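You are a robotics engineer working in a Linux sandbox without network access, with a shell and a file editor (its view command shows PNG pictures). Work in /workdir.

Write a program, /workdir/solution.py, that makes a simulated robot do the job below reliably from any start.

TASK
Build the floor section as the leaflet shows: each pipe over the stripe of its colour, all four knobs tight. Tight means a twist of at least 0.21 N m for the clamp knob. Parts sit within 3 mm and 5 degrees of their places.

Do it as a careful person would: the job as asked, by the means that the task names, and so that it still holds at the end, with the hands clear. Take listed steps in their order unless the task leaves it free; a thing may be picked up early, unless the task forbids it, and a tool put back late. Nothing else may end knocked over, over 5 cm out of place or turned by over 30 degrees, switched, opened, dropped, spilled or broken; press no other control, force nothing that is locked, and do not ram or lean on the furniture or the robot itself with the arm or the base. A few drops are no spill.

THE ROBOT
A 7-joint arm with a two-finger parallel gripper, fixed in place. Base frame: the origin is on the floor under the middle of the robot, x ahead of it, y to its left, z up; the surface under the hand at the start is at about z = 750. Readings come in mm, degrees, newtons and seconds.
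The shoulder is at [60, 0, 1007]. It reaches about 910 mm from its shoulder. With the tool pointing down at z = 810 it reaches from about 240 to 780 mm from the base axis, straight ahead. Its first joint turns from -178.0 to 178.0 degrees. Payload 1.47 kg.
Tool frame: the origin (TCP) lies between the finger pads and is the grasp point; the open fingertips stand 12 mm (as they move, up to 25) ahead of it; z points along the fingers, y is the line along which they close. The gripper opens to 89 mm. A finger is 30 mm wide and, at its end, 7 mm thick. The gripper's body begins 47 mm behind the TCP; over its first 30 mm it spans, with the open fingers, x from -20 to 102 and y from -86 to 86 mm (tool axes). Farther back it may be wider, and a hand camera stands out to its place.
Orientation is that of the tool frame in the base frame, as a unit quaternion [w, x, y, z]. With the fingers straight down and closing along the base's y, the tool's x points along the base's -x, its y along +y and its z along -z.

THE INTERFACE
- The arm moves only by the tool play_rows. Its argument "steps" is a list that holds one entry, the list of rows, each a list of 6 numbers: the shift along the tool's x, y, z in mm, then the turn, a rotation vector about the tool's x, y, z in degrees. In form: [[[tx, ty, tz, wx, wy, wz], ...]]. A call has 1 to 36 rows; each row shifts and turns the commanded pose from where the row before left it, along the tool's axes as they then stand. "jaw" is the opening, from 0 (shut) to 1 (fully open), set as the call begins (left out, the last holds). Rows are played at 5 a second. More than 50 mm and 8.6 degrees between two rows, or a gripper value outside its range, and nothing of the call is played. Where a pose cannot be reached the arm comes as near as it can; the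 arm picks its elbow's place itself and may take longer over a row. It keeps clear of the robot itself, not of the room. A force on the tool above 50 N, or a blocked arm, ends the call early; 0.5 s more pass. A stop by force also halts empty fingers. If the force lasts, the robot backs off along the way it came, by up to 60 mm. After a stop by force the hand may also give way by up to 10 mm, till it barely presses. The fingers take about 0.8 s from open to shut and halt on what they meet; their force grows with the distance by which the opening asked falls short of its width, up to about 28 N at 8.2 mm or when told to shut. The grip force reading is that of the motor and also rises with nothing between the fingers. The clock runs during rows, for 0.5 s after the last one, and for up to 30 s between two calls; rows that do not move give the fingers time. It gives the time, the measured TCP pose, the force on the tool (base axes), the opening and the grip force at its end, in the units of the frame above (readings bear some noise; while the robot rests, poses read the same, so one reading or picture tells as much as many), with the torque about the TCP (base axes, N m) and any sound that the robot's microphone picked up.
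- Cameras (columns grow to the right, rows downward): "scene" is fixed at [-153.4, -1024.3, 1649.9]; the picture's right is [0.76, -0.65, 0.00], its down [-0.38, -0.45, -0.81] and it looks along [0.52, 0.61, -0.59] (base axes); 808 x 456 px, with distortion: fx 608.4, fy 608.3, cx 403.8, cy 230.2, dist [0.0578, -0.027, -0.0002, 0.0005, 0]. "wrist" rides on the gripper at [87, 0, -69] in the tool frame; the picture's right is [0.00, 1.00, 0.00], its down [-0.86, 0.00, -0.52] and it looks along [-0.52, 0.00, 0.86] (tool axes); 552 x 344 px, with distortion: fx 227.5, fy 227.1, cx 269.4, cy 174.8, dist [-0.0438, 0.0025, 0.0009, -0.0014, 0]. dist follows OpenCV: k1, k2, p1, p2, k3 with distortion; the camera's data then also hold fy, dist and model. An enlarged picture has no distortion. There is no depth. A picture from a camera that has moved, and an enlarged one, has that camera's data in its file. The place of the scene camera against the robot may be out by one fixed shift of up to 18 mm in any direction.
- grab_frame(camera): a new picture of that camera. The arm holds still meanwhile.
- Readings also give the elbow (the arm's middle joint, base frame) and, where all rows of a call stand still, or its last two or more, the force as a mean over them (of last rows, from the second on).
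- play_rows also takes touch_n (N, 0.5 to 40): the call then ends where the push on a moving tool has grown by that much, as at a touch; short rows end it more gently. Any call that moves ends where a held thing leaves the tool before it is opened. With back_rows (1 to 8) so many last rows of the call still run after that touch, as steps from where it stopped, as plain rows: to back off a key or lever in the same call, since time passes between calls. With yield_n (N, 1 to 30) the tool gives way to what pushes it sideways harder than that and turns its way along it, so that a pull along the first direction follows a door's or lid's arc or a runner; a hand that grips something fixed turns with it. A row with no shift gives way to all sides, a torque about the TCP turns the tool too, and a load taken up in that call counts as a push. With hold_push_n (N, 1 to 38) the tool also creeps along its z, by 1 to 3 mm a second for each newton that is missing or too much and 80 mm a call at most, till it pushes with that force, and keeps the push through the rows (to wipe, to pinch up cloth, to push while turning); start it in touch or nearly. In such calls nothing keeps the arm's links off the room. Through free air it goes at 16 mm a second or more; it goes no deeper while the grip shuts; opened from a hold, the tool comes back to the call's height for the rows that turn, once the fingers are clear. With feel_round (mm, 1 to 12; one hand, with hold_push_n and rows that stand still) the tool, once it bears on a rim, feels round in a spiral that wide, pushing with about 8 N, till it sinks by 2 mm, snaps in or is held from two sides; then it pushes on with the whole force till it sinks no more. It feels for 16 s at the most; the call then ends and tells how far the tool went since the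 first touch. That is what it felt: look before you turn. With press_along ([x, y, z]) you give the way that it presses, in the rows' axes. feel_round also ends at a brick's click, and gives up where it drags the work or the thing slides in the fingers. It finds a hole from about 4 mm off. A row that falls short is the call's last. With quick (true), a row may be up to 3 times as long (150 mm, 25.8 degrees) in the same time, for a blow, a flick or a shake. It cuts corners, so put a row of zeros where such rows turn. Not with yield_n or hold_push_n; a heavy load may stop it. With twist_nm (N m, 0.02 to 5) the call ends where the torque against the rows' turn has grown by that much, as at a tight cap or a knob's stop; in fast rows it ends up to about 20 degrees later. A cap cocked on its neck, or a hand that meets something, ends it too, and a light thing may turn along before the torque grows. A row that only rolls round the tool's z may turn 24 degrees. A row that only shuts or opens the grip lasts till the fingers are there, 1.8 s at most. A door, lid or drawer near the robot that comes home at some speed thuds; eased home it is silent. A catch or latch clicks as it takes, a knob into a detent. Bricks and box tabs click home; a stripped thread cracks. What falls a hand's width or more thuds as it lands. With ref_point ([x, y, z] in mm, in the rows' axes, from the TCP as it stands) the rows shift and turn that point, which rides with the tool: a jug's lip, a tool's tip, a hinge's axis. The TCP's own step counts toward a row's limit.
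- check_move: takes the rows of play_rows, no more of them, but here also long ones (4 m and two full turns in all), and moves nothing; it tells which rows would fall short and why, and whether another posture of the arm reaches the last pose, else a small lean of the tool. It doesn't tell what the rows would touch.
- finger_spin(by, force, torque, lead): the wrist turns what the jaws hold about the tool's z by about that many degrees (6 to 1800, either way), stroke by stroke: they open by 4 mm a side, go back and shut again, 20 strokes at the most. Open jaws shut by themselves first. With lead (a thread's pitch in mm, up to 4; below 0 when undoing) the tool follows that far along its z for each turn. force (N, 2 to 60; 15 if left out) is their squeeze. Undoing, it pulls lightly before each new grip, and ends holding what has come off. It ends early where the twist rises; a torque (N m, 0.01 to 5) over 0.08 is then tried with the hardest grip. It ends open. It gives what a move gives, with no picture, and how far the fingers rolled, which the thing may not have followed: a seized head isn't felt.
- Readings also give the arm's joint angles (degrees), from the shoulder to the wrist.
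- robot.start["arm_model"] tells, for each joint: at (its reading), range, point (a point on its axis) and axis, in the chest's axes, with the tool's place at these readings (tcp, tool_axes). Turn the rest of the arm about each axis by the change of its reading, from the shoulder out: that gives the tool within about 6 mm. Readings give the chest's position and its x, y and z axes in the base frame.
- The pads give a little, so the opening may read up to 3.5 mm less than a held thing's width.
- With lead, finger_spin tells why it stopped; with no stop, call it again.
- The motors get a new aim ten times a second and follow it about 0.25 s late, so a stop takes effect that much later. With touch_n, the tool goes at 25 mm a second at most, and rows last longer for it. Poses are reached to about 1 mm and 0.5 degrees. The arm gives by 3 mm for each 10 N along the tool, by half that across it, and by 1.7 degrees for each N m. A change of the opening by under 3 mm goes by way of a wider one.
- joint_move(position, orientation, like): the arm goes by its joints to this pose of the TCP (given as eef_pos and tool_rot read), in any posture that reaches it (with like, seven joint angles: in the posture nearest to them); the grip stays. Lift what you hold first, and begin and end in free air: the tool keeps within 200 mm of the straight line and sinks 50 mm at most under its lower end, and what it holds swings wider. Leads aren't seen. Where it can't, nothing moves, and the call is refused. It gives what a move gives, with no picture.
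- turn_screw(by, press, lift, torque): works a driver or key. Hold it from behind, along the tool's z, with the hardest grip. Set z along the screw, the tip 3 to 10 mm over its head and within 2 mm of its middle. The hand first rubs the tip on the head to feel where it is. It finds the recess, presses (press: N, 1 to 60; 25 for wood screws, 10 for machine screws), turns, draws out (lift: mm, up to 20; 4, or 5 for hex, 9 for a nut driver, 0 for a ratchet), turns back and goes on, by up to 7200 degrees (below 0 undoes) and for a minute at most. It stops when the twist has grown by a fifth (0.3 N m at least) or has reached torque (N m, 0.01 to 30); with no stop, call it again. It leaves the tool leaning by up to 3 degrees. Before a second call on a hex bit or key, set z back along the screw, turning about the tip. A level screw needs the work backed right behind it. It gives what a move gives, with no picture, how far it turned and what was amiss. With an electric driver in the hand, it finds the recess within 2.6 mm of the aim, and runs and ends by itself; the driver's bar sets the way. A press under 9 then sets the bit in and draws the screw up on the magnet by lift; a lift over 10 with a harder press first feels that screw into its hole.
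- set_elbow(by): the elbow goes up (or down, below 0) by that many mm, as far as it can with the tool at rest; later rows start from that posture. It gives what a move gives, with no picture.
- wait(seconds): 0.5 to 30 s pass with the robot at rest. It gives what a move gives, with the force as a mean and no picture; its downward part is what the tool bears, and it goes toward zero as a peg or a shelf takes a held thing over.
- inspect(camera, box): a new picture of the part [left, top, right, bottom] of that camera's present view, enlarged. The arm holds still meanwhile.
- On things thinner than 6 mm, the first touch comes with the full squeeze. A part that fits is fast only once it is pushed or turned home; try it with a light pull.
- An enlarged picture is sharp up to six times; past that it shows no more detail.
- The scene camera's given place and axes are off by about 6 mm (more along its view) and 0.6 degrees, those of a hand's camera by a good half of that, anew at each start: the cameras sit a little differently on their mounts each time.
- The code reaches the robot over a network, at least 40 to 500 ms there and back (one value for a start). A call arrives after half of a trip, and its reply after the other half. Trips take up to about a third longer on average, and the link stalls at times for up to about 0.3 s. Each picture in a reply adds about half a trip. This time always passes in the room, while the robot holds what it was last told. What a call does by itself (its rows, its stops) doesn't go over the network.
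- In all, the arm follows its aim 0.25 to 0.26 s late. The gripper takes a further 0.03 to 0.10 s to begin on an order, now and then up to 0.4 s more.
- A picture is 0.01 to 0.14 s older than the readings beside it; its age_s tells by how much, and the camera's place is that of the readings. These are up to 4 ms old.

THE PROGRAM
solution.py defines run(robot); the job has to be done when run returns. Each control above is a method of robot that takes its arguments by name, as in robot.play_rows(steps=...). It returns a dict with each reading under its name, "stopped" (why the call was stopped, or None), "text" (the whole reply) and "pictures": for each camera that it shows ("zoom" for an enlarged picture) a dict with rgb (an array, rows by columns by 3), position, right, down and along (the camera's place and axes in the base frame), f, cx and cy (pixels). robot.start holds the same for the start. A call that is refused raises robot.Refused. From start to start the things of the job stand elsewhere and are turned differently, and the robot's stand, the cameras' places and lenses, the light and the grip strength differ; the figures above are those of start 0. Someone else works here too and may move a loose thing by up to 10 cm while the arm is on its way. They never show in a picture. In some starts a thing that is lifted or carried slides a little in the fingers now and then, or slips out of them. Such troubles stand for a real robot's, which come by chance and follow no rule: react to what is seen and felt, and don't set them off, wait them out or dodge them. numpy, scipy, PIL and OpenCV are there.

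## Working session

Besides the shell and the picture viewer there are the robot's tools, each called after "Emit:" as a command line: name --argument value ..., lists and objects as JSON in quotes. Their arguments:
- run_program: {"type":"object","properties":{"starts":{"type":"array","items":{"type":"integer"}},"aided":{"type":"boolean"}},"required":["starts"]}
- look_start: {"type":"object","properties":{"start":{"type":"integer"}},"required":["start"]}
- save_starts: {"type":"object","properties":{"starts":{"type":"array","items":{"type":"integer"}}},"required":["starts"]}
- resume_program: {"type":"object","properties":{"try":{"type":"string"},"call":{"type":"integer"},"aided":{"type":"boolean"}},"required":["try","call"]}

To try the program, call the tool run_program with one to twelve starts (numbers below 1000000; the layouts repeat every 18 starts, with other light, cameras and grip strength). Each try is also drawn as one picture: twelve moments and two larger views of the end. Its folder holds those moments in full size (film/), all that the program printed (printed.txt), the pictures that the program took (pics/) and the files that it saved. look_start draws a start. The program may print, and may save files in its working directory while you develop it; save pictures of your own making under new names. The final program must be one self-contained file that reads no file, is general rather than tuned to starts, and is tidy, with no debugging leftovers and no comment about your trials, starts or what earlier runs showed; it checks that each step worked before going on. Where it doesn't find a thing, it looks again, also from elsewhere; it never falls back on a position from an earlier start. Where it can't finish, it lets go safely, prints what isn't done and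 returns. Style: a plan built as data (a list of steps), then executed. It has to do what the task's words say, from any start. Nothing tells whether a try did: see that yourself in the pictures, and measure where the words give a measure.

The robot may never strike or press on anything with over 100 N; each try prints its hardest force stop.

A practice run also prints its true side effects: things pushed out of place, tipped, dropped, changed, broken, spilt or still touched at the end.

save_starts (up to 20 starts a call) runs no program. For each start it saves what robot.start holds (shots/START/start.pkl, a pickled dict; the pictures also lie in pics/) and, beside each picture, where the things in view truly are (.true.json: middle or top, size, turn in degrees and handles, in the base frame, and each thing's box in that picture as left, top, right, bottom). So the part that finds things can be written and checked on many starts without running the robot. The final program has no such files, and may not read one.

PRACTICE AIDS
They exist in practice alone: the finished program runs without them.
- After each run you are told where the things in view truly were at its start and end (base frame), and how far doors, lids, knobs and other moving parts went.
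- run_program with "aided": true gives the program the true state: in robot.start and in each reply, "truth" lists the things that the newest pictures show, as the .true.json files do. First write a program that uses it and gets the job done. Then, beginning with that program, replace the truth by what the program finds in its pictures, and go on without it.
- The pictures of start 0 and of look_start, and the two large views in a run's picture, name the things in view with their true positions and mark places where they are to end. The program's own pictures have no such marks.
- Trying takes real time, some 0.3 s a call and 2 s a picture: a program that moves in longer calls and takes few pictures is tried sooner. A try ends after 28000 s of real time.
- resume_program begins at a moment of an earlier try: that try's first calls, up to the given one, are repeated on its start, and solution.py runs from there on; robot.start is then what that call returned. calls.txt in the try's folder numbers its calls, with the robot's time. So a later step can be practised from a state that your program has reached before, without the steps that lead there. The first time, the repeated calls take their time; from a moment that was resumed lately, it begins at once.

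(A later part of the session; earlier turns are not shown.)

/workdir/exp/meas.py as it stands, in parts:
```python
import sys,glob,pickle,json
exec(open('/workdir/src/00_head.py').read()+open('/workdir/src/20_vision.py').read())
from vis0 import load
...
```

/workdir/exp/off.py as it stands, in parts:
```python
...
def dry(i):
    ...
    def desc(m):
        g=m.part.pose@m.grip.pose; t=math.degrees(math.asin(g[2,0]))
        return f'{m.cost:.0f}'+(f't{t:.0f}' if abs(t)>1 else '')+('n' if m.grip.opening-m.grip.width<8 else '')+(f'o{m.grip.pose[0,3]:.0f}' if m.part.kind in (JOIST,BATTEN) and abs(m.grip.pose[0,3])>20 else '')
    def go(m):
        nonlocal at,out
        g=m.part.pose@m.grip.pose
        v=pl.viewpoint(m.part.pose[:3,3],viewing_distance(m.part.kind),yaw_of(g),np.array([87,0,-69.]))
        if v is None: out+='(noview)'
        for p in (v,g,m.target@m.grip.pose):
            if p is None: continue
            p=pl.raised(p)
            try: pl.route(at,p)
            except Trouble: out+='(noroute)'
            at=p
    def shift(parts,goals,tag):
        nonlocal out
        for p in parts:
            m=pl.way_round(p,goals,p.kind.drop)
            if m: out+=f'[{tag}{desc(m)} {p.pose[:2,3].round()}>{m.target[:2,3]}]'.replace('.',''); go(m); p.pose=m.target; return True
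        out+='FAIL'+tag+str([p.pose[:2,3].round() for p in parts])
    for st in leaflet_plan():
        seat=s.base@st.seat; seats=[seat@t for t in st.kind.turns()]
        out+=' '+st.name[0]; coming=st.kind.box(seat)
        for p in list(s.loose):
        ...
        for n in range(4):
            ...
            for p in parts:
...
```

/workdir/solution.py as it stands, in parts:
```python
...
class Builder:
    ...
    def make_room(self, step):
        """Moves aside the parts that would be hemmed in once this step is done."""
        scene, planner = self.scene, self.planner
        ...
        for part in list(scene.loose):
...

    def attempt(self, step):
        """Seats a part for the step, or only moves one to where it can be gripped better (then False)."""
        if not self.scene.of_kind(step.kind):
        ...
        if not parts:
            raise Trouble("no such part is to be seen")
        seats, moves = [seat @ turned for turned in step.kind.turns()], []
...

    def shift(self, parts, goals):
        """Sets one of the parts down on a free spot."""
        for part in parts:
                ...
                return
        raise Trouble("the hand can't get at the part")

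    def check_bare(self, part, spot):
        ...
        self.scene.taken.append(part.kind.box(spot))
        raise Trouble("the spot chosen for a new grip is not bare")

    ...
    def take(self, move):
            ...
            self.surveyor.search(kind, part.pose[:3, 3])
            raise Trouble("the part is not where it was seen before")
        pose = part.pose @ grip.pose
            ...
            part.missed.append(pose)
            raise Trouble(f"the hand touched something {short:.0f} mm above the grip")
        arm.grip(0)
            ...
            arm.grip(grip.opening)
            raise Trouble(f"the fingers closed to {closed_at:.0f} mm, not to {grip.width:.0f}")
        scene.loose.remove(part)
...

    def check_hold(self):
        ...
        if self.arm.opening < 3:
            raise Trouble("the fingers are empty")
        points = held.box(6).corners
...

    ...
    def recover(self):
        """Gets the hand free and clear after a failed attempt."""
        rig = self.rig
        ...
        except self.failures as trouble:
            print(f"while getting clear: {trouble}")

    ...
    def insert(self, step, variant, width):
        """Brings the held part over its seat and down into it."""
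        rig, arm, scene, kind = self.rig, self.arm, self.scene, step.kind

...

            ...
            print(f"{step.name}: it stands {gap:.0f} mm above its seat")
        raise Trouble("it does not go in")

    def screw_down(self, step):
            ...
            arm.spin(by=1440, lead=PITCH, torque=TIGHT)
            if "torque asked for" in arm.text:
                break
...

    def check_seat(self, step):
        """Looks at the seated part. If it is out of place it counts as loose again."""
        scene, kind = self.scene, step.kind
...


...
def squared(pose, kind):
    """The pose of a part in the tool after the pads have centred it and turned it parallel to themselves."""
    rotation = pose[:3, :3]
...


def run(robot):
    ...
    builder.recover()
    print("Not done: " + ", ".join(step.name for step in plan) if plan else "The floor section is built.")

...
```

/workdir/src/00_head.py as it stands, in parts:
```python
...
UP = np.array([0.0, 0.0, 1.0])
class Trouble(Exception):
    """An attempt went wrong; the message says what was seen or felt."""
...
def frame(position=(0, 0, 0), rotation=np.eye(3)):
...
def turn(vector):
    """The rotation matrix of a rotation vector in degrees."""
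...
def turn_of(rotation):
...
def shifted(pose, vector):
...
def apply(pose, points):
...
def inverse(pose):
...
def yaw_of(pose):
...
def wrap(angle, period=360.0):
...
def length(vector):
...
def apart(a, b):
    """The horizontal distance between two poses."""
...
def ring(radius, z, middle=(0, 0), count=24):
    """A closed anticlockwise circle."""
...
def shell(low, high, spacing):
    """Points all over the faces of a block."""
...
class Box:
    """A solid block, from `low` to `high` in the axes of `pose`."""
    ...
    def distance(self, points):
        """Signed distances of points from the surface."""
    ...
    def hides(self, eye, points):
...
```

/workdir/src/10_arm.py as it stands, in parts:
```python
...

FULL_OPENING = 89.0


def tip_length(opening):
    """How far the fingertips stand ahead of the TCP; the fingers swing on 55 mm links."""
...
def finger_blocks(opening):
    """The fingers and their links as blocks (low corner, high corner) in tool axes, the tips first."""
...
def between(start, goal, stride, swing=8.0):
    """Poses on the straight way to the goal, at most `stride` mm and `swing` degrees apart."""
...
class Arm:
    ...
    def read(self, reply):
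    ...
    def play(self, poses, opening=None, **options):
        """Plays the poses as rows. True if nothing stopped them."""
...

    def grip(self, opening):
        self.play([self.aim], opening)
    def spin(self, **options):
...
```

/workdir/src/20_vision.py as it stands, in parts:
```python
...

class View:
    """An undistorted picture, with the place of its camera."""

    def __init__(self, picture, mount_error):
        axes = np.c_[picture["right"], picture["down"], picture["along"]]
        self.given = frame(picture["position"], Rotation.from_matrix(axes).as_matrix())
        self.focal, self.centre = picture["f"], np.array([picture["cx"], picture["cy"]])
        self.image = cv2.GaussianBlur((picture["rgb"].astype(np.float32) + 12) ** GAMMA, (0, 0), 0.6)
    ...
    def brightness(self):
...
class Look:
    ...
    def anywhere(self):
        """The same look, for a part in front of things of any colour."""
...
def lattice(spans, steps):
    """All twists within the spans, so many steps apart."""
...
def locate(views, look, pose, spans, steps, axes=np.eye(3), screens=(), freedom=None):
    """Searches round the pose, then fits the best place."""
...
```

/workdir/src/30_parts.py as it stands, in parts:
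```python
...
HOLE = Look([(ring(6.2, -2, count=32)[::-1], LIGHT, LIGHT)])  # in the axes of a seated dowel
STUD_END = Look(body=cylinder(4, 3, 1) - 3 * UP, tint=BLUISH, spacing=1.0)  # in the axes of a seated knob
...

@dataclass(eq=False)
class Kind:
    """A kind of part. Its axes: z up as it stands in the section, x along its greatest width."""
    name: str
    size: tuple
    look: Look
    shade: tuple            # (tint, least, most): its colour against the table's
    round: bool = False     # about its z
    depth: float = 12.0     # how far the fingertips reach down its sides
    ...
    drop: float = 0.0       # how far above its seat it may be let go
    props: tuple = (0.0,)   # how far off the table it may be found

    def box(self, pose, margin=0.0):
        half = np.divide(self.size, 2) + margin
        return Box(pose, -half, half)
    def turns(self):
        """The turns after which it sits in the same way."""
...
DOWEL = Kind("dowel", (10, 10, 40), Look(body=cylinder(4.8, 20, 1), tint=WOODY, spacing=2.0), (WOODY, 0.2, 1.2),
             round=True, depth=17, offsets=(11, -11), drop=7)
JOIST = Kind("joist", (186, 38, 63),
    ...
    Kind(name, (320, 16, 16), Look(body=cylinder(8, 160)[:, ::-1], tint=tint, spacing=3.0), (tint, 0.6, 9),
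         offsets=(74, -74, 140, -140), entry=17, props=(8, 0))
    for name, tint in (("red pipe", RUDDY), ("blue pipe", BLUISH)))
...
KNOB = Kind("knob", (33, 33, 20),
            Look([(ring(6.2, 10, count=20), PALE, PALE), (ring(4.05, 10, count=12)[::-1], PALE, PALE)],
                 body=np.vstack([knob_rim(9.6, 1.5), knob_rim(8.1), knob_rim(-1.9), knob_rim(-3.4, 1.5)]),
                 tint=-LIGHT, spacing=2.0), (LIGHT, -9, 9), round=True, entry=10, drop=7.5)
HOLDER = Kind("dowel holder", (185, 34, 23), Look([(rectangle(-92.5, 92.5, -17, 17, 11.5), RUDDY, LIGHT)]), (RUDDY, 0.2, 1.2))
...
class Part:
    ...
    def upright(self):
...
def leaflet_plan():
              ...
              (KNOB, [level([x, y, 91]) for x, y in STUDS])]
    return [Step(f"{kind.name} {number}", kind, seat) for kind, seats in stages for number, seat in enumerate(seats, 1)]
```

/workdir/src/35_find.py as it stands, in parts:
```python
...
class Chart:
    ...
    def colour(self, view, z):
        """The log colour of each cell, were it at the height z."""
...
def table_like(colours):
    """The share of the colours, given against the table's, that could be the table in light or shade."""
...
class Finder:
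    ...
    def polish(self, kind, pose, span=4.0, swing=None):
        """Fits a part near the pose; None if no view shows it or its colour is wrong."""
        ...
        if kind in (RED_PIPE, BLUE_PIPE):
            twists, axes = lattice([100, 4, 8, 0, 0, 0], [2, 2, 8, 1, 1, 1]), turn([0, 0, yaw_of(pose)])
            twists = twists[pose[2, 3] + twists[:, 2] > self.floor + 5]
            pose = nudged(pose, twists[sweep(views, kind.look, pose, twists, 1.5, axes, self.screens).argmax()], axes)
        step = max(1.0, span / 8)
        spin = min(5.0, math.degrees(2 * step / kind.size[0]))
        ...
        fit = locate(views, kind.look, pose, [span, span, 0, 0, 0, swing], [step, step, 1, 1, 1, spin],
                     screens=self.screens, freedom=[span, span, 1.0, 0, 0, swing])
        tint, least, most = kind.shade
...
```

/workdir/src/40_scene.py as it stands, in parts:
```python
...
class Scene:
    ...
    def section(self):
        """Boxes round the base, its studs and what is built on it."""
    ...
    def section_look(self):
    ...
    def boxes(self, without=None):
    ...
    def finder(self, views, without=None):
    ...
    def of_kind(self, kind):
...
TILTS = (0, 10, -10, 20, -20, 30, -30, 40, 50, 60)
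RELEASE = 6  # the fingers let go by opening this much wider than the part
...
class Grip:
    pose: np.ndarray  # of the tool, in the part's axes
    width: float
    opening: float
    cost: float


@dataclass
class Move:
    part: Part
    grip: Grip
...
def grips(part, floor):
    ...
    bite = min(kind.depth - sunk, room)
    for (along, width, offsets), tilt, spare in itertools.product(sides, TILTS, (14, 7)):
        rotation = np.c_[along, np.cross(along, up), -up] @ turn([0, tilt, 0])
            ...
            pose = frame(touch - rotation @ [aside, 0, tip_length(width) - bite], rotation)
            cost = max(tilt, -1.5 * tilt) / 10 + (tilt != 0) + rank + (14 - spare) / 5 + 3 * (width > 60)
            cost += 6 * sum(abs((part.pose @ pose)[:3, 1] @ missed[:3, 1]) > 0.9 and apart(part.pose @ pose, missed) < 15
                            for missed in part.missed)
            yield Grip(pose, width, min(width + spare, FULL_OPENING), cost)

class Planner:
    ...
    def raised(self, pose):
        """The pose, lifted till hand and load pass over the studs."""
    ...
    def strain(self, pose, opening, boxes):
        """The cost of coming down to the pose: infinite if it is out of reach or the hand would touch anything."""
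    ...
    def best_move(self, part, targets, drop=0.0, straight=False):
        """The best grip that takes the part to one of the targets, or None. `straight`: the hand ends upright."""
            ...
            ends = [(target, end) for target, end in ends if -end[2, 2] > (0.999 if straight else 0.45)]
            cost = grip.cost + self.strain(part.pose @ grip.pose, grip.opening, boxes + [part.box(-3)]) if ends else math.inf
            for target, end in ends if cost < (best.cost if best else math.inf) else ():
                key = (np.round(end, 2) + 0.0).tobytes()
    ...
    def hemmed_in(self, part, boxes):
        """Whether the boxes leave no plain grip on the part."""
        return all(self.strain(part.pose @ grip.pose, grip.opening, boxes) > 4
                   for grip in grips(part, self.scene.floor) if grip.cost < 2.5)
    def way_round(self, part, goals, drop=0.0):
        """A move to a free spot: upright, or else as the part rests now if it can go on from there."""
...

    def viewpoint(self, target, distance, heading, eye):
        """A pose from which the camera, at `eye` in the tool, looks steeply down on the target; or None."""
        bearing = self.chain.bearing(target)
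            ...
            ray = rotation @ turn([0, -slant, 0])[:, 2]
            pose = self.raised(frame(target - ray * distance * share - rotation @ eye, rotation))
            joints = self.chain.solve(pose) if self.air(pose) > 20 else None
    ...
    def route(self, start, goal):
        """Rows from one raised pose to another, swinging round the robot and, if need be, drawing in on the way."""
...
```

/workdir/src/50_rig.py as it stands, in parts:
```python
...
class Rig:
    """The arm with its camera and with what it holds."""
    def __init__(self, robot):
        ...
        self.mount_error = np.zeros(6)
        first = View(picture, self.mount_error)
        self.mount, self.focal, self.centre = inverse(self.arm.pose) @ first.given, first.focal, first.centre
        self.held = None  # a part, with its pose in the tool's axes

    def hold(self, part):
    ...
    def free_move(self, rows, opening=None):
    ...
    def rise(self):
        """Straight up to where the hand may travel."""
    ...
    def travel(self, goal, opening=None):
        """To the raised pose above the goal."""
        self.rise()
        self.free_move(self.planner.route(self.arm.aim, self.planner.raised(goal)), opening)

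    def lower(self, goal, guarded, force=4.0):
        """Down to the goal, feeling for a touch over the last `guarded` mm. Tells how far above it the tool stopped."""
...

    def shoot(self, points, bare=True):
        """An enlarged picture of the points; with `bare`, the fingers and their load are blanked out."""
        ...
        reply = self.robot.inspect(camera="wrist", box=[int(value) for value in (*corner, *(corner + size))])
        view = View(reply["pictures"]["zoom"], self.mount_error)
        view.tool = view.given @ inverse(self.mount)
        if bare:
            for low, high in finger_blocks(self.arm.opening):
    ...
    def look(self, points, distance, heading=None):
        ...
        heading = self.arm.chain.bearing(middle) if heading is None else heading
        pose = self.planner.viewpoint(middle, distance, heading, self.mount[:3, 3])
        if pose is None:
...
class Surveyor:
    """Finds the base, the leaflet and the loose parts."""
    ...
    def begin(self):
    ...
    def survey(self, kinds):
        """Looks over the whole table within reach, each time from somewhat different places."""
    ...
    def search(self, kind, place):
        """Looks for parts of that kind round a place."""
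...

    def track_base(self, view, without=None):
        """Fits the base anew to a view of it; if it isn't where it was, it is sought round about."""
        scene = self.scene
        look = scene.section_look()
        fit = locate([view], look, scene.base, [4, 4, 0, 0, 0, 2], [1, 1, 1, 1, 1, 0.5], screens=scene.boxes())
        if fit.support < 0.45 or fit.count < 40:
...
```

```bash
cd /workdir && python3 - <<'E'
def sub(p,a,b,n=1):
    s=open(p).read(); assert s.count(a)>=1,(p,a); open(p,'w').write(s.replace(a,b) if n==0 else s.replace(a,b,n))
# ---- arm
sub('src/10_arm.py','''FULL_OPENING = 89.0
''','''FULL_OPENING = 89.0
CAMERA = np.array([87.0, 0.0, -69.0])  # its nominal place in the tool's axes
''')
sub('src/10_arm.py','''    def grip(self, opening):''','''    def home_in(self, goal):
        """Nudges the aim till the tool is where it should be, to a few tenths of a mm."""
        for _ in range(3):
            miss = inverse(self.pose) @ goal
            if length(miss[:3, 3]) < 0.3 and length(turn_of(miss[:3, :3])) < 0.2:
                return
            self.move(self.aim @ miss, 4)

    def grip(self, opening):''')
# ---- vision
sub('src/20_vision.py','''class View:
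    """An undistorted picture, with the place of its camera."""

    def __init__(self, picture, mount_error):
        axes = np.c_[picture["right"], picture["down"], picture["along"]]
        self.given = frame(picture["position"], Rotation.from_matrix(axes).as_matrix())
''','''def camera_axes(picture):
    return Rotation.from_matrix(np.c_[picture["right"], picture["down"], picture["along"]]).as_matrix()


class View:
    """An undistorted picture, with the place of its camera."""

    def __init__(self, picture, mount_error):
        self.given = frame(picture["position"], camera_axes(picture))
''')
# ---- parts
sub('src/30_parts.py','''    props: tuple = (0.0,)   # how far off the table it may be found
''','''    props: tuple = (0.0,)   # how far off the table it may be found
    rolls: tuple = (0,)     # how far the hand may roll about its x to take it
    landmark: Look = None   # what it fits into or onto
''')
sub('src/30_parts.py','offsets=(11, -11), drop=7)','offsets=(11, -11), drop=7, landmark=HOLE)')
sub('src/30_parts.py','props=(8, 0))','props=(8, 0), rolls=(0, 12, -12, 24, -24))')
sub('src/30_parts.py','entry=10, drop=7.5)','entry=10, drop=7.5, landmark=STUD_END)')
sub('src/30_parts.py','''@dataclass(eq=False)
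class Step:
    """Puts one part of a kind in its seat, a pose in the axes of the base's top face."""
    name: str
    kind: Kind
    seat: np.ndarray
''','''@dataclass(eq=False)
class Step:
    """Does one thing with the part that belongs in a seat, a pose in the axes of the base's top face."""
    action: str
    name: str
    kind: Kind
    seat: np.ndarray
''')
sub('src/30_parts.py','''    return [Step(f"{kind.name} {number}", kind, seat) for kind, seats in stages for number, seat in enumerate(seats, 1)]
''','''    steps = [Step("fit", f"{kind.name} {number}", kind, seat) for kind, seats in stages for number, seat in enumerate(seats, 1)]
    return steps + [Step("tighten", step.name, step.kind, step.seat) for step in steps if step.kind is KNOB]
''')
# ---- find
sub('src/35_find.py','''            twists, axes = lattice([100, 4, 8, 0, 0, 0], [2, 2, 8, 1, 1, 1]), turn([0, 0, yaw_of(pose)])
            twists = twists[pose[2, 3] + twists[:, 2] > self.floor + 5]
''','''            twists, axes = lattice([100, 4, 8, 0, 0, 0], [2, 2, 8, 1, 1, 1]), turn([0, 0, yaw_of(pose)])
            props = pose[2, 3] + twists[:, 2] - self.floor - kind.size[2] / 2
            twists = twists[(props > -3) & (props < 11) if props.min() < 5 else twists[:, 2] == 0]
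''')
sub('src/35_find.py','freedom=[span, span, 1.0, 0, 0, swing])','freedom=[span, span, 0, 0, 0, swing])')
# ---- scene
sub('src/40_scene.py','''    pose: np.ndarray  # of the tool, in the part's axes
    width: float''','''    pose: np.ndarray  # of the tool, in the part's axes
    roll: np.ndarray  # the turn of that pose round a pipe while it is taken
    width: float''')
sub('src/40_scene.py','''    for (along, width, offsets), tilt, spare in itertools.product(sides, TILTS, (14, 7)):''','''    for (along, width, offsets), tilt, spare, roll in itertools.product(sides, TILTS, (14, 7), kind.rolls):''')
sub('src/40_scene.py','''+ rank + (14 - spare) / 5 + 3 * (width > 60)''','''+ rank + (14 - spare) / 5 + 3 * (width > 60) + abs(roll) / 12''')
sub('src/40_scene.py','''yield Grip(pose, width,''','''yield Grip(pose, frame(rotation=turn([roll, 0, 0])), width,''')
sub('src/40_scene.py','''            cost = grip.cost + self.strain(part.pose @ grip.pose, grip.opening, boxes + [part.box(-3)]) if ends else math.inf
''','''            cost = grip.cost + self.strain(grip.on(part.pose), grip.opening, boxes + [part.box(-3)]) if ends else math.inf
''')
sub('src/40_scene.py','''self.strain(part.pose @ grip.pose, grip.opening, boxes) > 4''','''self.strain(grip.on(part.pose), grip.opening, boxes) > 4''')
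sub('src/40_scene.py','''    opening: float
    cost: float

''','''    opening: float
    cost: float

    def on(self, part_pose):
        return part_pose @ self.roll @ self.pose

''')
sub('src/40_scene.py','def viewpoint(self, target, distance, heading, eye):','def viewpoint(self, target, distance, heading):')
sub('src/40_scene.py','from which the camera, at `eye` in the tool, looks','from which the camera looks')
sub('src/40_scene.py','rotation @ eye','rotation @ CAMERA')
# ---- rig
sub('src/50_rig.py','''        first = View(picture, self.mount_error)
        self.mount, self.focal, self.centre = inverse(self.arm.pose) @ first.given, first.focal, first.centre
''','''        self.mount = frame(CAMERA, self.arm.pose[:3, :3].T @ camera_axes(picture))
        self.focal, self.centre = picture["f"], np.array([picture["cx"], picture["cy"]])
''')
sub('src/50_rig.py','''        """To the raised pose above the goal."""
        self.rise()
        self.free_move(self.planner.route(self.arm.aim, self.planner.raised(goal)), opening)
''','''        """To the raised pose above the goal, where the hand comes to rest."""
        self.rise()
        goal = self.planner.raised(goal)
        self.free_move(self.planner.route(self.arm.aim, goal) + [goal] * 2, opening)
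''')
sub('src/50_rig.py','''        view = View(reply["pictures"]["zoom"], self.mount_error)
        view.tool = view.given @ inverse(self.mount)
''','''        picture = reply["pictures"]["zoom"]
        tool = frame(reply["eef_pos"], camera_axes(picture) @ self.mount[:3, :3].T)
        view = View(dict(picture, position=apply(tool, CAMERA)), self.mount_error)  # in the frame of the arm's readings
        view.tool = tool
''')
sub('src/50_rig.py','viewpoint(middle, distance, heading, self.mount[:3, 3])','viewpoint(middle, distance, heading)')
sub('src/50_rig.py','''    def shoot(self, points, bare=True):''','''    def press(self, z, force):
        """Straight down to the height z or to a touch, slowly at first."""
        arm = self.arm
        end = frame([*arm.aim[:2, 3], z], arm.aim[:3, :3])
        slow = shifted(arm.aim, -UP * min(7.5, arm.aim[2, 3] - z))
        if not arm.play(between(arm.aim, slow, 1.5) + between(slow, end, 3), touch_n=force) and "row's line" not in arm.text:
            raise Trouble(arm.stopped)

    def shoot(self, points, bare=True):''')
sub('src/50_rig.py','''    def track_base(self, view, without=None):
        """Fits the base anew to a view of it; if it isn't where it was, it is sought round about."""
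        scene = self.scene
        look = scene.section_look()
''','''    def track_base(self):
        """Fits the base anew as seen from here. If it isn't where it was, it is sought round about (then False)."""
        scene = self.scene
        look, view = scene.section_look(), self.rig.shoot(scene.section()[0].corners)
''')
E
cat > src/60_build.py <<'E'


# ----------------------------------------------------------------------------- building

ATTEMPTS = 8       # for each step
PITCH = 1.25       # of the studs' thread
TIGHT = 0.32       # N m, with a margin over what the task asks
PLAY = 2.0         # how far from its place a part is accepted
PECKS = [(0, 0), (1.1, 0), (-1.1, 0), (0, 1.1), (0, -1.1), (2.2, 0), (-2.2, 0)]  # along and across the pads


def viewing_distance(kind):
    return max(200, 1.2 * kind.size[0] + 20)


def squared(pose, kind):
    """The pose of a part in the tool after the pads have centred it and turned it parallel to themselves."""
    rotation = pose[:3, :3]
    if not (kind.round and abs(rotation[1, 2]) < 0.3):
        across = rotation[:, np.abs(rotation[1]).argmax()]
        rotation = turn(np.degrees(np.cross(across * np.sign(across[1]), [0, 1, 0]))) @ rotation
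    return frame(pose[:3, 3] * [1, 0, 1], rotation)


class Builder:
    def __init__(self, robot):
        self.rig = Rig(robot)
        self.arm, self.scene, self.planner = self.rig.arm, self.rig.scene, self.rig.planner
        self.surveyor = Surveyor(self.rig)
        self.failures = (Trouble, robot.Refused)
        self.origin = None  # where the held part was taken from

    # ---- one step

    def carry_out(self, step):
        action = {"fit": self.fit, "tighten": self.tighten}[step.action]
        for _ in range(ATTEMPTS):
            try:
                if action(step):
                    return True
            except self.failures as trouble:
                print(f"{step.action} {step.name}: {trouble}")
                self.recover()
        return False

    def fit(self, step):
        """Seats a part for the step, or only moves one to where it can be gripped better (then False)."""
        self.make_room(step)
        if not self.scene.of_kind(step.kind):
            self.surveyor.survey([step.kind])
        seat = self.scene.base @ step.seat
        parts = sorted(self.scene.of_kind(step.kind), key=lambda part: apart(part.pose, self.scene.base))
        parts = [part for part in parts if apart(part.pose, seat) < 30] or parts
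        if not parts:
            raise Trouble("no such part is to be seen")
        seats, moves = [seat @ turned for turned in step.kind.turns()], []
        for part in parts:
            moves += filter(None, [self.planner.best_move(part, seats, step.kind.drop, step.kind is KNOB)])
            if moves and moves[-1].cost < 4:
                break
        if not moves:
            self.shift(parts, seats)
            return False
        move = min(moves, key=lambda move: move.cost)
        variant = inverse(self.scene.base) @ move.target
        self.take(move)
        self.insert(step, variant)
        if step.kind is KNOB:
            self.screw_down()
        else:
            self.let_go(move.grip.width)
        self.check_seat(step)
        return True

    def make_room(self, step):
        """Moves aside the parts that would be hemmed in once this step is done."""
        scene, planner = self.scene, self.planner
        coming = step.kind.box(scene.base @ step.seat)
        for part in list(scene.loose):
            if (part.kind not in (step.kind, HOLDER) and coming.distance(part.box().corners).min() < 200
                    and planner.hemmed_in(part, scene.section() + [coming]) and not planner.hemmed_in(part, scene.section())):
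                move = planner.way_round(part, [])
                if move:
                    self.move_aside(move)

    def shift(self, parts, goals):
        """Sets one of the parts down on a free spot."""
        for part in parts:
            move = self.planner.way_round(part, goals, part.kind.drop)
            if move:
                return self.move_aside(move)
        raise Trouble("the hand can't get at the part")

    def move_aside(self, move):
        self.check_bare(move.part, move.target)
        self.take(move)
        self.set_down(move.target)

    def check_bare(self, part, spot):
        half = np.divide(part.kind.size, 2) + 10
        patch = apply(spot, shell(-half, half, 4)) * [1, 1, 0] + UP * self.scene.floor
        view = self.rig.look(patch, 1.3 * viewing_distance(part.kind))
        if view:
            for box in self.scene.boxes():
                patch = patch[~box.hides(view.eye, patch)]
            if table_like(view.colour(patch) - view.brightness() - self.scene.table_colour) > 0.97:
                return
        self.scene.taken.append(part.kind.box(spot))
        raise Trouble("the spot chosen for a new grip is not bare")

    # ---- taking and letting go

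    def take(self, move):
        rig, arm, scene = self.rig, self.arm, self.scene
        part, grip, kind = move.part, move.grip, move.part.kind
        pose = grip.on(part.pose)
        view = rig.look(part.box(8).corners, viewing_distance(kind), yaw_of(pose))
        if view:
            seen = scene.finder([view], part).polish(kind, part.pose)
            if not (seen and seen.support > 0.5):
                self.surveyor.search(kind, part.pose[:3, 3])
                raise Trouble("the part is not where it was seen before")
            pose = shifted(pose, seen.pose[:3, 3] - part.pose[:3, 3]) if kind.round and part.upright() else grip.on(seen.pose)
            part.pose = seen.pose
        rig.travel(pose, grip.opening)
        short = rig.lower(pose, max(kind.depth + 15, scene.floor + 95 - pose[2, 3]))
        if short > 3:
            part.missed.append(pose)
            raise Trouble(f"the hand touched something {short:.0f} mm above the grip")
        arm.grip(0)
        if abs(arm.opening - grip.width) > 3.5:
            part.missed.append(pose)
            closed_at = arm.opening
            arm.grip(grip.opening)
            raise Trouble(f"the fingers closed to {closed_at:.0f} mm, not to {grip.width:.0f}")
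        scene.loose.remove(part)
        self.origin = part.pose
        rig.hold(Part(kind, squared(inverse(arm.pose) @ part.pose, kind)))
        rig.rise()

    def check_hold(self, beside=np.zeros((0, 3))):
        """Sees how the part sits in the fingers now. Gives the view, which also shows the points `beside`."""
        rig, held, kind = self.rig, self.rig.held, self.rig.held.kind
        if self.arm.opening < 3:
            raise Trouble("the fingers are empty")
        points = apply(self.arm.pose, np.clip(held.box(8).corners, [-45, -60, -60], [105, 60, 60]))
        view = rig.shoot(np.vstack([points, beside]), bare=False)
        fingers = [Box(view.tool, np.subtract(low, 1), np.add(high, 1)) for low, high in finger_blocks(self.arm.opening)]
        look, pose, axes = kind.look.anywhere(), view.tool @ held.pose, view.tool[:3, :3]
        still = locate([view], look, pose, [1.5, 0, 0, 0, 0, 0], [0.5] * 6, axes, fingers, [2, 0.3, 0, 0, 0, 0])
        pivot = frame(view.tool[:3, 3] + axes[:, 2] * tip_length(self.arm.opening) * 0.7)
        slid = locate([view], look, pose, [9, 0, 9, 0, 12, 0], [1, 1, 1, 1, 1.5, 1], axes, fingers, [3, 0.3, 3, 0, 4, 0])
        shift = length(still.pose[:3, 3] - pose[:3, 3])
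        moved = slid.support > 0.6 and (shift > 1.4 or slid.support > still.support + 0.15)
        self.debug = (still, slid, moved)
        if not moved and still.support < 0.4:
            raise Trouble("the part is not to be made out in the fingers")
        if moved and kind is DOWEL:
            raise Trouble("the dowel has slid in the fingers")
        rig.hold(Part(kind, inverse(view.tool) @ (slid if moved else still).pose))
        return view

    def let_go(self, width):
        self.arm.grip(min(width + RELEASE, FULL_OPENING))
        self.rig.hold(None)
        self.rig.rise()

    def set_down(self, spot):
        rig, held = self.rig, self.rig.held
        goal = spot @ inverse(held.pose)
        rig.travel(goal)
        rig.lower(shifted(goal, -3 * UP), 40, 2)
        placed = self.arm.pose @ held.pose
        self.scene.loose.append(Part(held.kind, frame([*placed[:2, 3], spot[2, 3]], spot[:3, :3])))
        self.let_go(self.arm.opening + 1)

    def recover(self):
        """Gets the hand free and clear after a failed attempt."""
        rig = self.rig
        try:
            if rig.held:
                self.arm.play([self.arm.aim] * 3)
            if rig.held and self.arm.opening < 3:
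                kind, place = rig.held.kind, (self.arm.pose @ rig.held.pose)[:3, 3]
                rig.hold(None)
                self.surveyor.search(kind, place)
            elif rig.held:
                self.set_down(self.origin)
            rig.rise()
        except self.failures as trouble:
            print(f"while getting clear: {trouble}")

    # ---- seating

    def insert(self, step, variant):
        """Brings the held part over its seat and down into it."""
        rig, arm, scene, kind = self.rig, self.arm, self.scene, step.kind
        for _ in range(3):
            rig.travel(scene.base @ variant @ inverse(rig.held.pose))
            while not self.surveyor.track_base():
                rig.travel(scene.base @ variant @ inverse(rig.held.pose))
            seat = scene.base @ step.seat
            if kind is DOWEL:
                self.check_hold()
                hover = shifted(scene.base @ variant @ inverse(rig.held.pose), UP * (kind.entry + 20))
                rig.free_move(between(arm.aim, hover, 25) + [hover] * 2)
            view = self.check_hold(apply(seat, ring(12, 0)))
            target = scene.base @ variant
            if kind.landmark:
                mark = locate([view], kind.landmark, seat, [3, 3, 0, 0, 0, 0], [0.5] * 6, screens=[kind.box(view.tool @ rig.held.pose)])
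                self.debug = (mark, seat)
                if mark.support > 0.6 and mark.count > 12:
                    target = shifted(target, mark.pose[:3, 3] - seat[:3, 3])
            if self.peck(target @ inverse(rig.held.pose), kind):
                return
        raise Trouble("it does not go in")

    def peck(self, goal, kind):
        """Presses the held part down at the goal and, where it is blocked, a little to each side. True once it is in."""
        rig, arm = self.rig, self.arm
        hover, axes = shifted(goal, UP * (kind.entry + 4)), turn([0, 0, yaw_of(goal)])
        if rig.lower(hover, 12) > 2:
            return False
        for offset in PECKS:
            spot = shifted(hover, axes @ [*offset, 0])
            if any(offset):
                rig.free_move(between(arm.aim, frame([*arm.aim[:2, 3], hover[2, 3]], arm.aim[:3, :3]), 5))
            arm.home_in(spot)
            rig.press(goal[2, 3] + (kind is KNOB) * 5 - 2, 7)
            gap = arm.pose[2, 3] - goal[2, 3]
            if kind is not KNOB and 1.5 < gap < kind.entry - 1:
                rig.press(goal[2, 3] - 2, 9)
                gap = arm.pose[2, 3] - goal[2, 3]
            self.note(f"peck {offset} gap {gap:.1f}")
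            if gap <= max(kind.drop + 1.3, 6):
                return True
        return False

    def note(self, text):
        pass

    def check_seat(self, step):
        """Looks at the seated part. If it is out of place it counts as loose again."""
        scene, kind = self.scene, step.kind
        part = Part(kind, scene.base @ step.seat)
        scene.loose.append(part)
        view = self.rig.look(part.box(8).corners, viewing_distance(kind), yaw_of(self.arm.aim))
        self.surveyor.track_base()
        seat = scene.base @ step.seat
        swing = {KNOB: 30, DOWEL: 0}.get(kind, 3)
        fit = locate([view], kind.look.anywhere(), seat, [6, 6, 0, 0, 0, swing], [0.75, 0.75, 1, 1, 1, 4 if kind is KNOB else 1],
                     screens=scene.boxes(part))
        self.debug = (fit, inverse(seat) @ fit.pose)
        part.pose = fit.pose
        if fit.support < 0.6:
            scene.loose.remove(part)
            self.surveyor.search(kind, seat[:3, 3])
            raise Trouble("the part is not to be seen in its place")
        if not kind.landmark and (apart(fit.pose, seat) > PLAY or abs(wrap(yaw_of(fit.pose) - yaw_of(seat))) > 3):
            raise Trouble(f"the part sits {apart(fit.pose, seat):.1f} mm from its place")
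        scene.loose.remove(part)
        scene.built.append(Part(kind, step.seat if kind is DOWEL else inverse(scene.base) @ fit.pose))

    # ---- the knobs

    def screw_down(self):
        """Spins the knob under the hand till it is tight. True if the twist rose to the torque."""
        arm = self.arm
        self.rig.hold(None)
        for _ in range(5):
            arm.spin(by=1440, lead=PITCH, torque=TIGHT)
            tight = "torque asked for" in arm.text
            if tight:
                break
        self.rig.rise()
        return tight

    def tighten(self, step):
        """Tries a knob again, now that the whole section has settled under all four."""
        rig, scene = self.rig, self.scene
        knob = min((part for part in scene.built if part.kind is KNOB), key=lambda part: apart(part.pose, step.seat))
        part = Part(KNOB, scene.base @ knob.pose)
        scene.built.remove(knob)
        move = self.planner.best_move(part, [part.pose], straight=True)
        view = move and rig.look(part.box(8).corners, viewing_distance(KNOB), yaw_of(move.grip.on(part.pose)))
        seen = view and scene.finder([view]).polish(KNOB, part.pose)
        scene.built.append(knob)
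        if not seen:
            raise Trouble("the knob is not to be seen or reached")
        pose = shifted(move.grip.on(part.pose), seen.pose[:3, 3] - part.pose[:3, 3])
        rig.travel(pose, move.grip.opening)
        if rig.lower(pose, 20) > 3:
            raise Trouble("the hand touched something above the knob")
        self.arm.home_in(pose)
        self.arm.grip(0)
        if not self.screw_down():
            raise Trouble("the twist does not rise")
        return True


def run(robot):
    builder, plan = Builder(robot), leaflet_plan()
    try:
        builder.surveyor.begin()
        while plan and builder.carry_out(plan[0]):
            step = plan.pop(0)
            print(f"{step.action} {step.name}: done")
    except builder.failures as trouble:
        print(trouble)
    builder.recover()
    builder.arm.move(shifted(builder.arm.aim, 60 * UP))
    print("Not done: " + ", ".join(f"{step.action} {step.name}" for step in plan) if plan else "The floor section is built.")
E
cat > exp/log.py <<'E'

# ---- development logging
import time as _time, pickle as _pickle
np.set_printoptions(suppress=True,linewidth=200,precision=1)
_STD=('clock','eef_pos','tool_rot','force','moment','opening','grasp_force','joint angles','elbow','chest position','chest axes',"joints allow a turn about the tool's z of",'mean force')
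class _Spy:
    def __init__(s,robot): s.r=robot; s.start=robot.start; s.Refused=robot.Refused; s.n=0; s.pic=0; s.clock=0; s.truth=None; s.f=open('log.txt','w'); s.b=None; s.state={}
    def __getattr__(s,name):
        def call(**k):
            s.n+=1
            try: r=getattr(s.r,name)(**k)
            except s.Refused as e:
                s.say(f'REFUSED {name} {e}'); raise
            s.clock=r.get('clock',s.clock)
            if name=='inspect':
                s.pic+=1; s.truth=r.get('truth'); b=s.b; sc=b.scene
                P=lambda ps:[(p.kind.name,p.pose.copy()) for p in ps]
                s.state[s.n]=dict(eef=r['eef_pos'],op=r['opening'],mount=b.rig.mount,err=b.rig.mount_error,base=None if sc.base is None else sc.base.copy(),floor=sc.floor,colour=sc.table_colour,
                    leaflet=[(x.pose,x.half) for x in sc.leaflet],loose=P(sc.loose),built=P(sc.built),held=P([b.rig.held] if b.rig.held else []),truth=s.truth)
                _pickle.dump(s.state,open('state.pkl','wb'))
            else:
                extra=[l.replace("the force on the tool changed by as much as was asked; the commanded pose now lies on the row's line, as far along as the tool got",'TOUCH') for l in r['text'].split('\n') if l.split(':')[0] not in _STD and 'stops so far' not in l and not l.startswith('truth')]
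                o={a:b for a,b in k.items() if a not in('steps','position','orientation','like')}
                s.f.write(f"   #{s.n} t{s.clock:.0f} {name} {len(k['steps'][0]) if 'steps' in k else ''} {o} {r['eef_pos']} F{r['force']} op{r['opening']} g{r['grasp_force']} {str(extra or '')[:400]}\n"); s.f.flush()
            return r
        return call
    def say(s,t): s.f.write(f'#{s.n} t{s.clock:.0f} {t}\n'); s.f.flush()
_spy=None
def _tw(T): return np.r_[T[:3,3],turn_of(T[:3,:3])]
def _wrap(cls,name,fmt,always=False):
    old=getattr(cls,name)
    def new(self,*a,**k):
        before=_spy.b and _spy.b.rig.held; r=None; ok=False
        if always: self.debug=None
        try:
            r=old(self,*a,**k); ok=True
            return r
        finally:
            if ok or (always and self.debug):
                _spy.before=before
                try: _spy.say(f'{name} '+fmt(self,r,*a,**k))
                except Exception as e: _spy.say(f'{name} logfail {e!r}')
    setattr(cls,name,new)
_print=print
def print(*a):
    _spy.say('PRINT '+' '.join(map(str,a)))
    if not str(a[0]).endswith(': done'): _print(f'#{_spy.n} t{_spy.clock:.0f}',*a)
def _parts(sc,ks): return ' | '.join(f'{p.kind.name} {p.pose[:3,3]} {yaw_of(p.pose):.0f} {p.support:.2f}{"" if p.upright() else "L"}' for p in sc.loose if p.kind in ks)
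def _true(kind,P):
    T=[t for t in _spy.truth or [] if t['name'].endswith(kind.name)]
    if not T: return ''
    t=min(T,key=lambda t:length(P[:3,3]-t['centre'])); return f" TRUE-est {t['centre']-P[:3,3]} tilt {t['tilt']}"
def _hold(s,r,*a):
    still,slid,moved=s.debug; H=_spy.before.pose; T=s.arm.pose
    f=lambda F:f'{F.support:.2f} {(inverse(T)@F.pose)[:3,3]-H[:3,3]} r{turn_of((inverse(T)@F.pose)[:3,:3]@H[:3,:3].T)[1]:.1f}'
    return f'{_spy.before.kind.name} still {f(still)} slid {f(slid)} {"MOVED" if moved else ""}'+_true(_spy.before.kind,T@H)
_wrap(Surveyor,'survey',lambda s,r,k:_parts(s.scene,k))
_wrap(Surveyor,'search',lambda s,r,k,p:_parts(s.scene,[k]))
_wrap(Surveyor,'calibrate_camera',lambda s,r,o:f'{s.rig.mount_error.round(2).tolist()} base {_tw(s.scene.base)}')
_wrap(Surveyor,'track_base',lambda s,r,*a,**k:f'{r} {np.r_[s.scene.base[:2,3],yaw_of(s.scene.base)].round(2).tolist()}')
_wrap(Builder,'take',lambda s,r,m:f'{m.part.kind.name} at {_tw(m.part.pose)} cost {m.cost:.1f} held {_tw(s.rig.held.pose)}'+_true(m.part.kind,m.part.pose))
_wrap(Builder,'check_hold',_hold,True)
_wrap(Builder,'check_seat',lambda s,r,st:f'{st.name} sup {s.debug[0].support:.2f} n {s.debug[0].count} d {_tw(s.debug[1])[[0,1,5]]}',True)
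_wrap(Arm,'home_in',lambda s,r,g:f'{_tw(inverse(g)@s.pose).round(2).tolist()} aim {_tw(inverse(g)@s.aim)}')
_peck=Builder.peck
def _p(s,g,k):
    if k.landmark: _spy.say(f'mark {s.debug[0].support:.2f} n {s.debug[0].count} {(s.debug[0].pose-s.debug[1])[:2,3]}')
    return _peck(s,g,k)
Builder.peck=_p
Builder.note=lambda s,t:_spy.say(t)
_init=Builder.__init__
def _i(s,r): _init(s,r); _spy.b=s
Builder.__init__=_i
_run=run
def run(robot):
    global _spy
    _spy=_Spy(robot); t=_time.process_time()
    _run(_spy)
    _print('calls',_spy.n,'pics',_spy.pic,'clock',_spy.clock,'cpu',round(_time.process_time()-t))
E
cat > exp/noknob.py <<'E'

_plan=leaflet_plan
def leaflet_plan(): return [s for s in _plan() if s.kind is not KNOB]
E
sed -i 's/pl.viewpoint(m.part.pose\[:3,3\],viewing_distance(m.part.kind),yaw_of(g),np.array(\[87,0,-69.\]))/pl.viewpoint(m.part.pose[:3,3],viewing_distance(m.part.kind),yaw_of(g))/; s/g=m.part.pose@m.grip.pose/g=m.grip.on(m.part.pose)/; s/for st in leaflet_plan():/for st in leaflet_plan()[:20]:/' exp/off.py
sh exp/build.sh exp/log.py exp/noknob.py; (OMP_NUM_THREADS=1 python3 exp/off.py detect 4 9 3 & OMP_NUM_THREADS=1 python3 exp/off.py detect 15 1 2; wait;  OMP_NUM_THREADS=1 python3 exp/off.py dry 4 1 & OMP_NUM_THREADS=1 python3 exp/off.py dry 2 9; wait)
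```

```text
15 |joi 98 87 85|bat 88 79|red 89|blu 85|dow 86 / 54!(266,368)|gua 99 90 87 / 50!(235,633)|kno 100 100 99 99|dow 99 98 88 87 78 70 / 42L!(263,279) 43s
4 |joi 99 84 81|bat 98 91|red 69|blu 78|dow 50|gua 98 88 58 / 50!(236,636)|kno 98 95 92 91|dow 98 94 93 91 90 88 / 41L!(273,71) 44s
1 |joi 96 93 75 / 45!(287,-55)|bat 90 65|red 96|blu 91|dow 72|gua 99 87 82 / 54!(224,-36)|kno 100 98 90 75|dow 100 100 96 89 88 87 / 39L!(275,-110) 38s
9 |joi 81 76 63 / 41!(454,-52)|bat 68 65|red 57|blu 82!(318,164)|dow 75|gua 85 80 76 / 54!(215,468)|kno 100 99 79 68 / 39!(242,-446)|dow 100 100 100 93 92 88 38s
2 |joi 95 75 72|bat 100 93|red 70|blu 57|dow 54|gua 94 87 80 / 50!(234,636)|kno 100 94 87 75 / 36!(174,603)|dow 95 90 86 83 81 64 / 40L!(260,281) 42s
3 |joi 94 94 82|bat 96 73|red 92|blu 65|dow 66|gua 99 99 98 / 50!(235,585)|kno 100 92 90 68|dow 100 100 89 85 72 43 42s
4: d0 d0 d0 d0 d0 d0 j2 j0 j0 r3 b3 g2 g1 g2 b1 b4o-25 k0 k0 k0 k0 4s
2: d0 d0 d1 d0 d0 d0 j0 j1 j0 r2 b3 g2 g2 g[room-bat4o-90 [ 396 -149]>[380 440]]6t10 b1 b1 k2 k0 k0 k[S3t20 [602 523]>[520 460]]0 6s
9: d0 d0 d0 d0 d4t20 d7t40 j0 j1 jFAILroom-bat[array([402., -48.])]0 r2 b3 g2 g2 g2 b1 b5o90 k0 k0 k0 k0 6s
1: d0 d0 d3t-10 d1 d0 d0 jFAILroom-bat[array([ 416., -303.])]0 j0 j0 r2 b3 g2 g2 g6t10 b1 b5o90 k0 k0 k[S3t10 [352  33]>[420 220]]0 k[S4t-20 [205  58]>[420 220]]0 13s
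```

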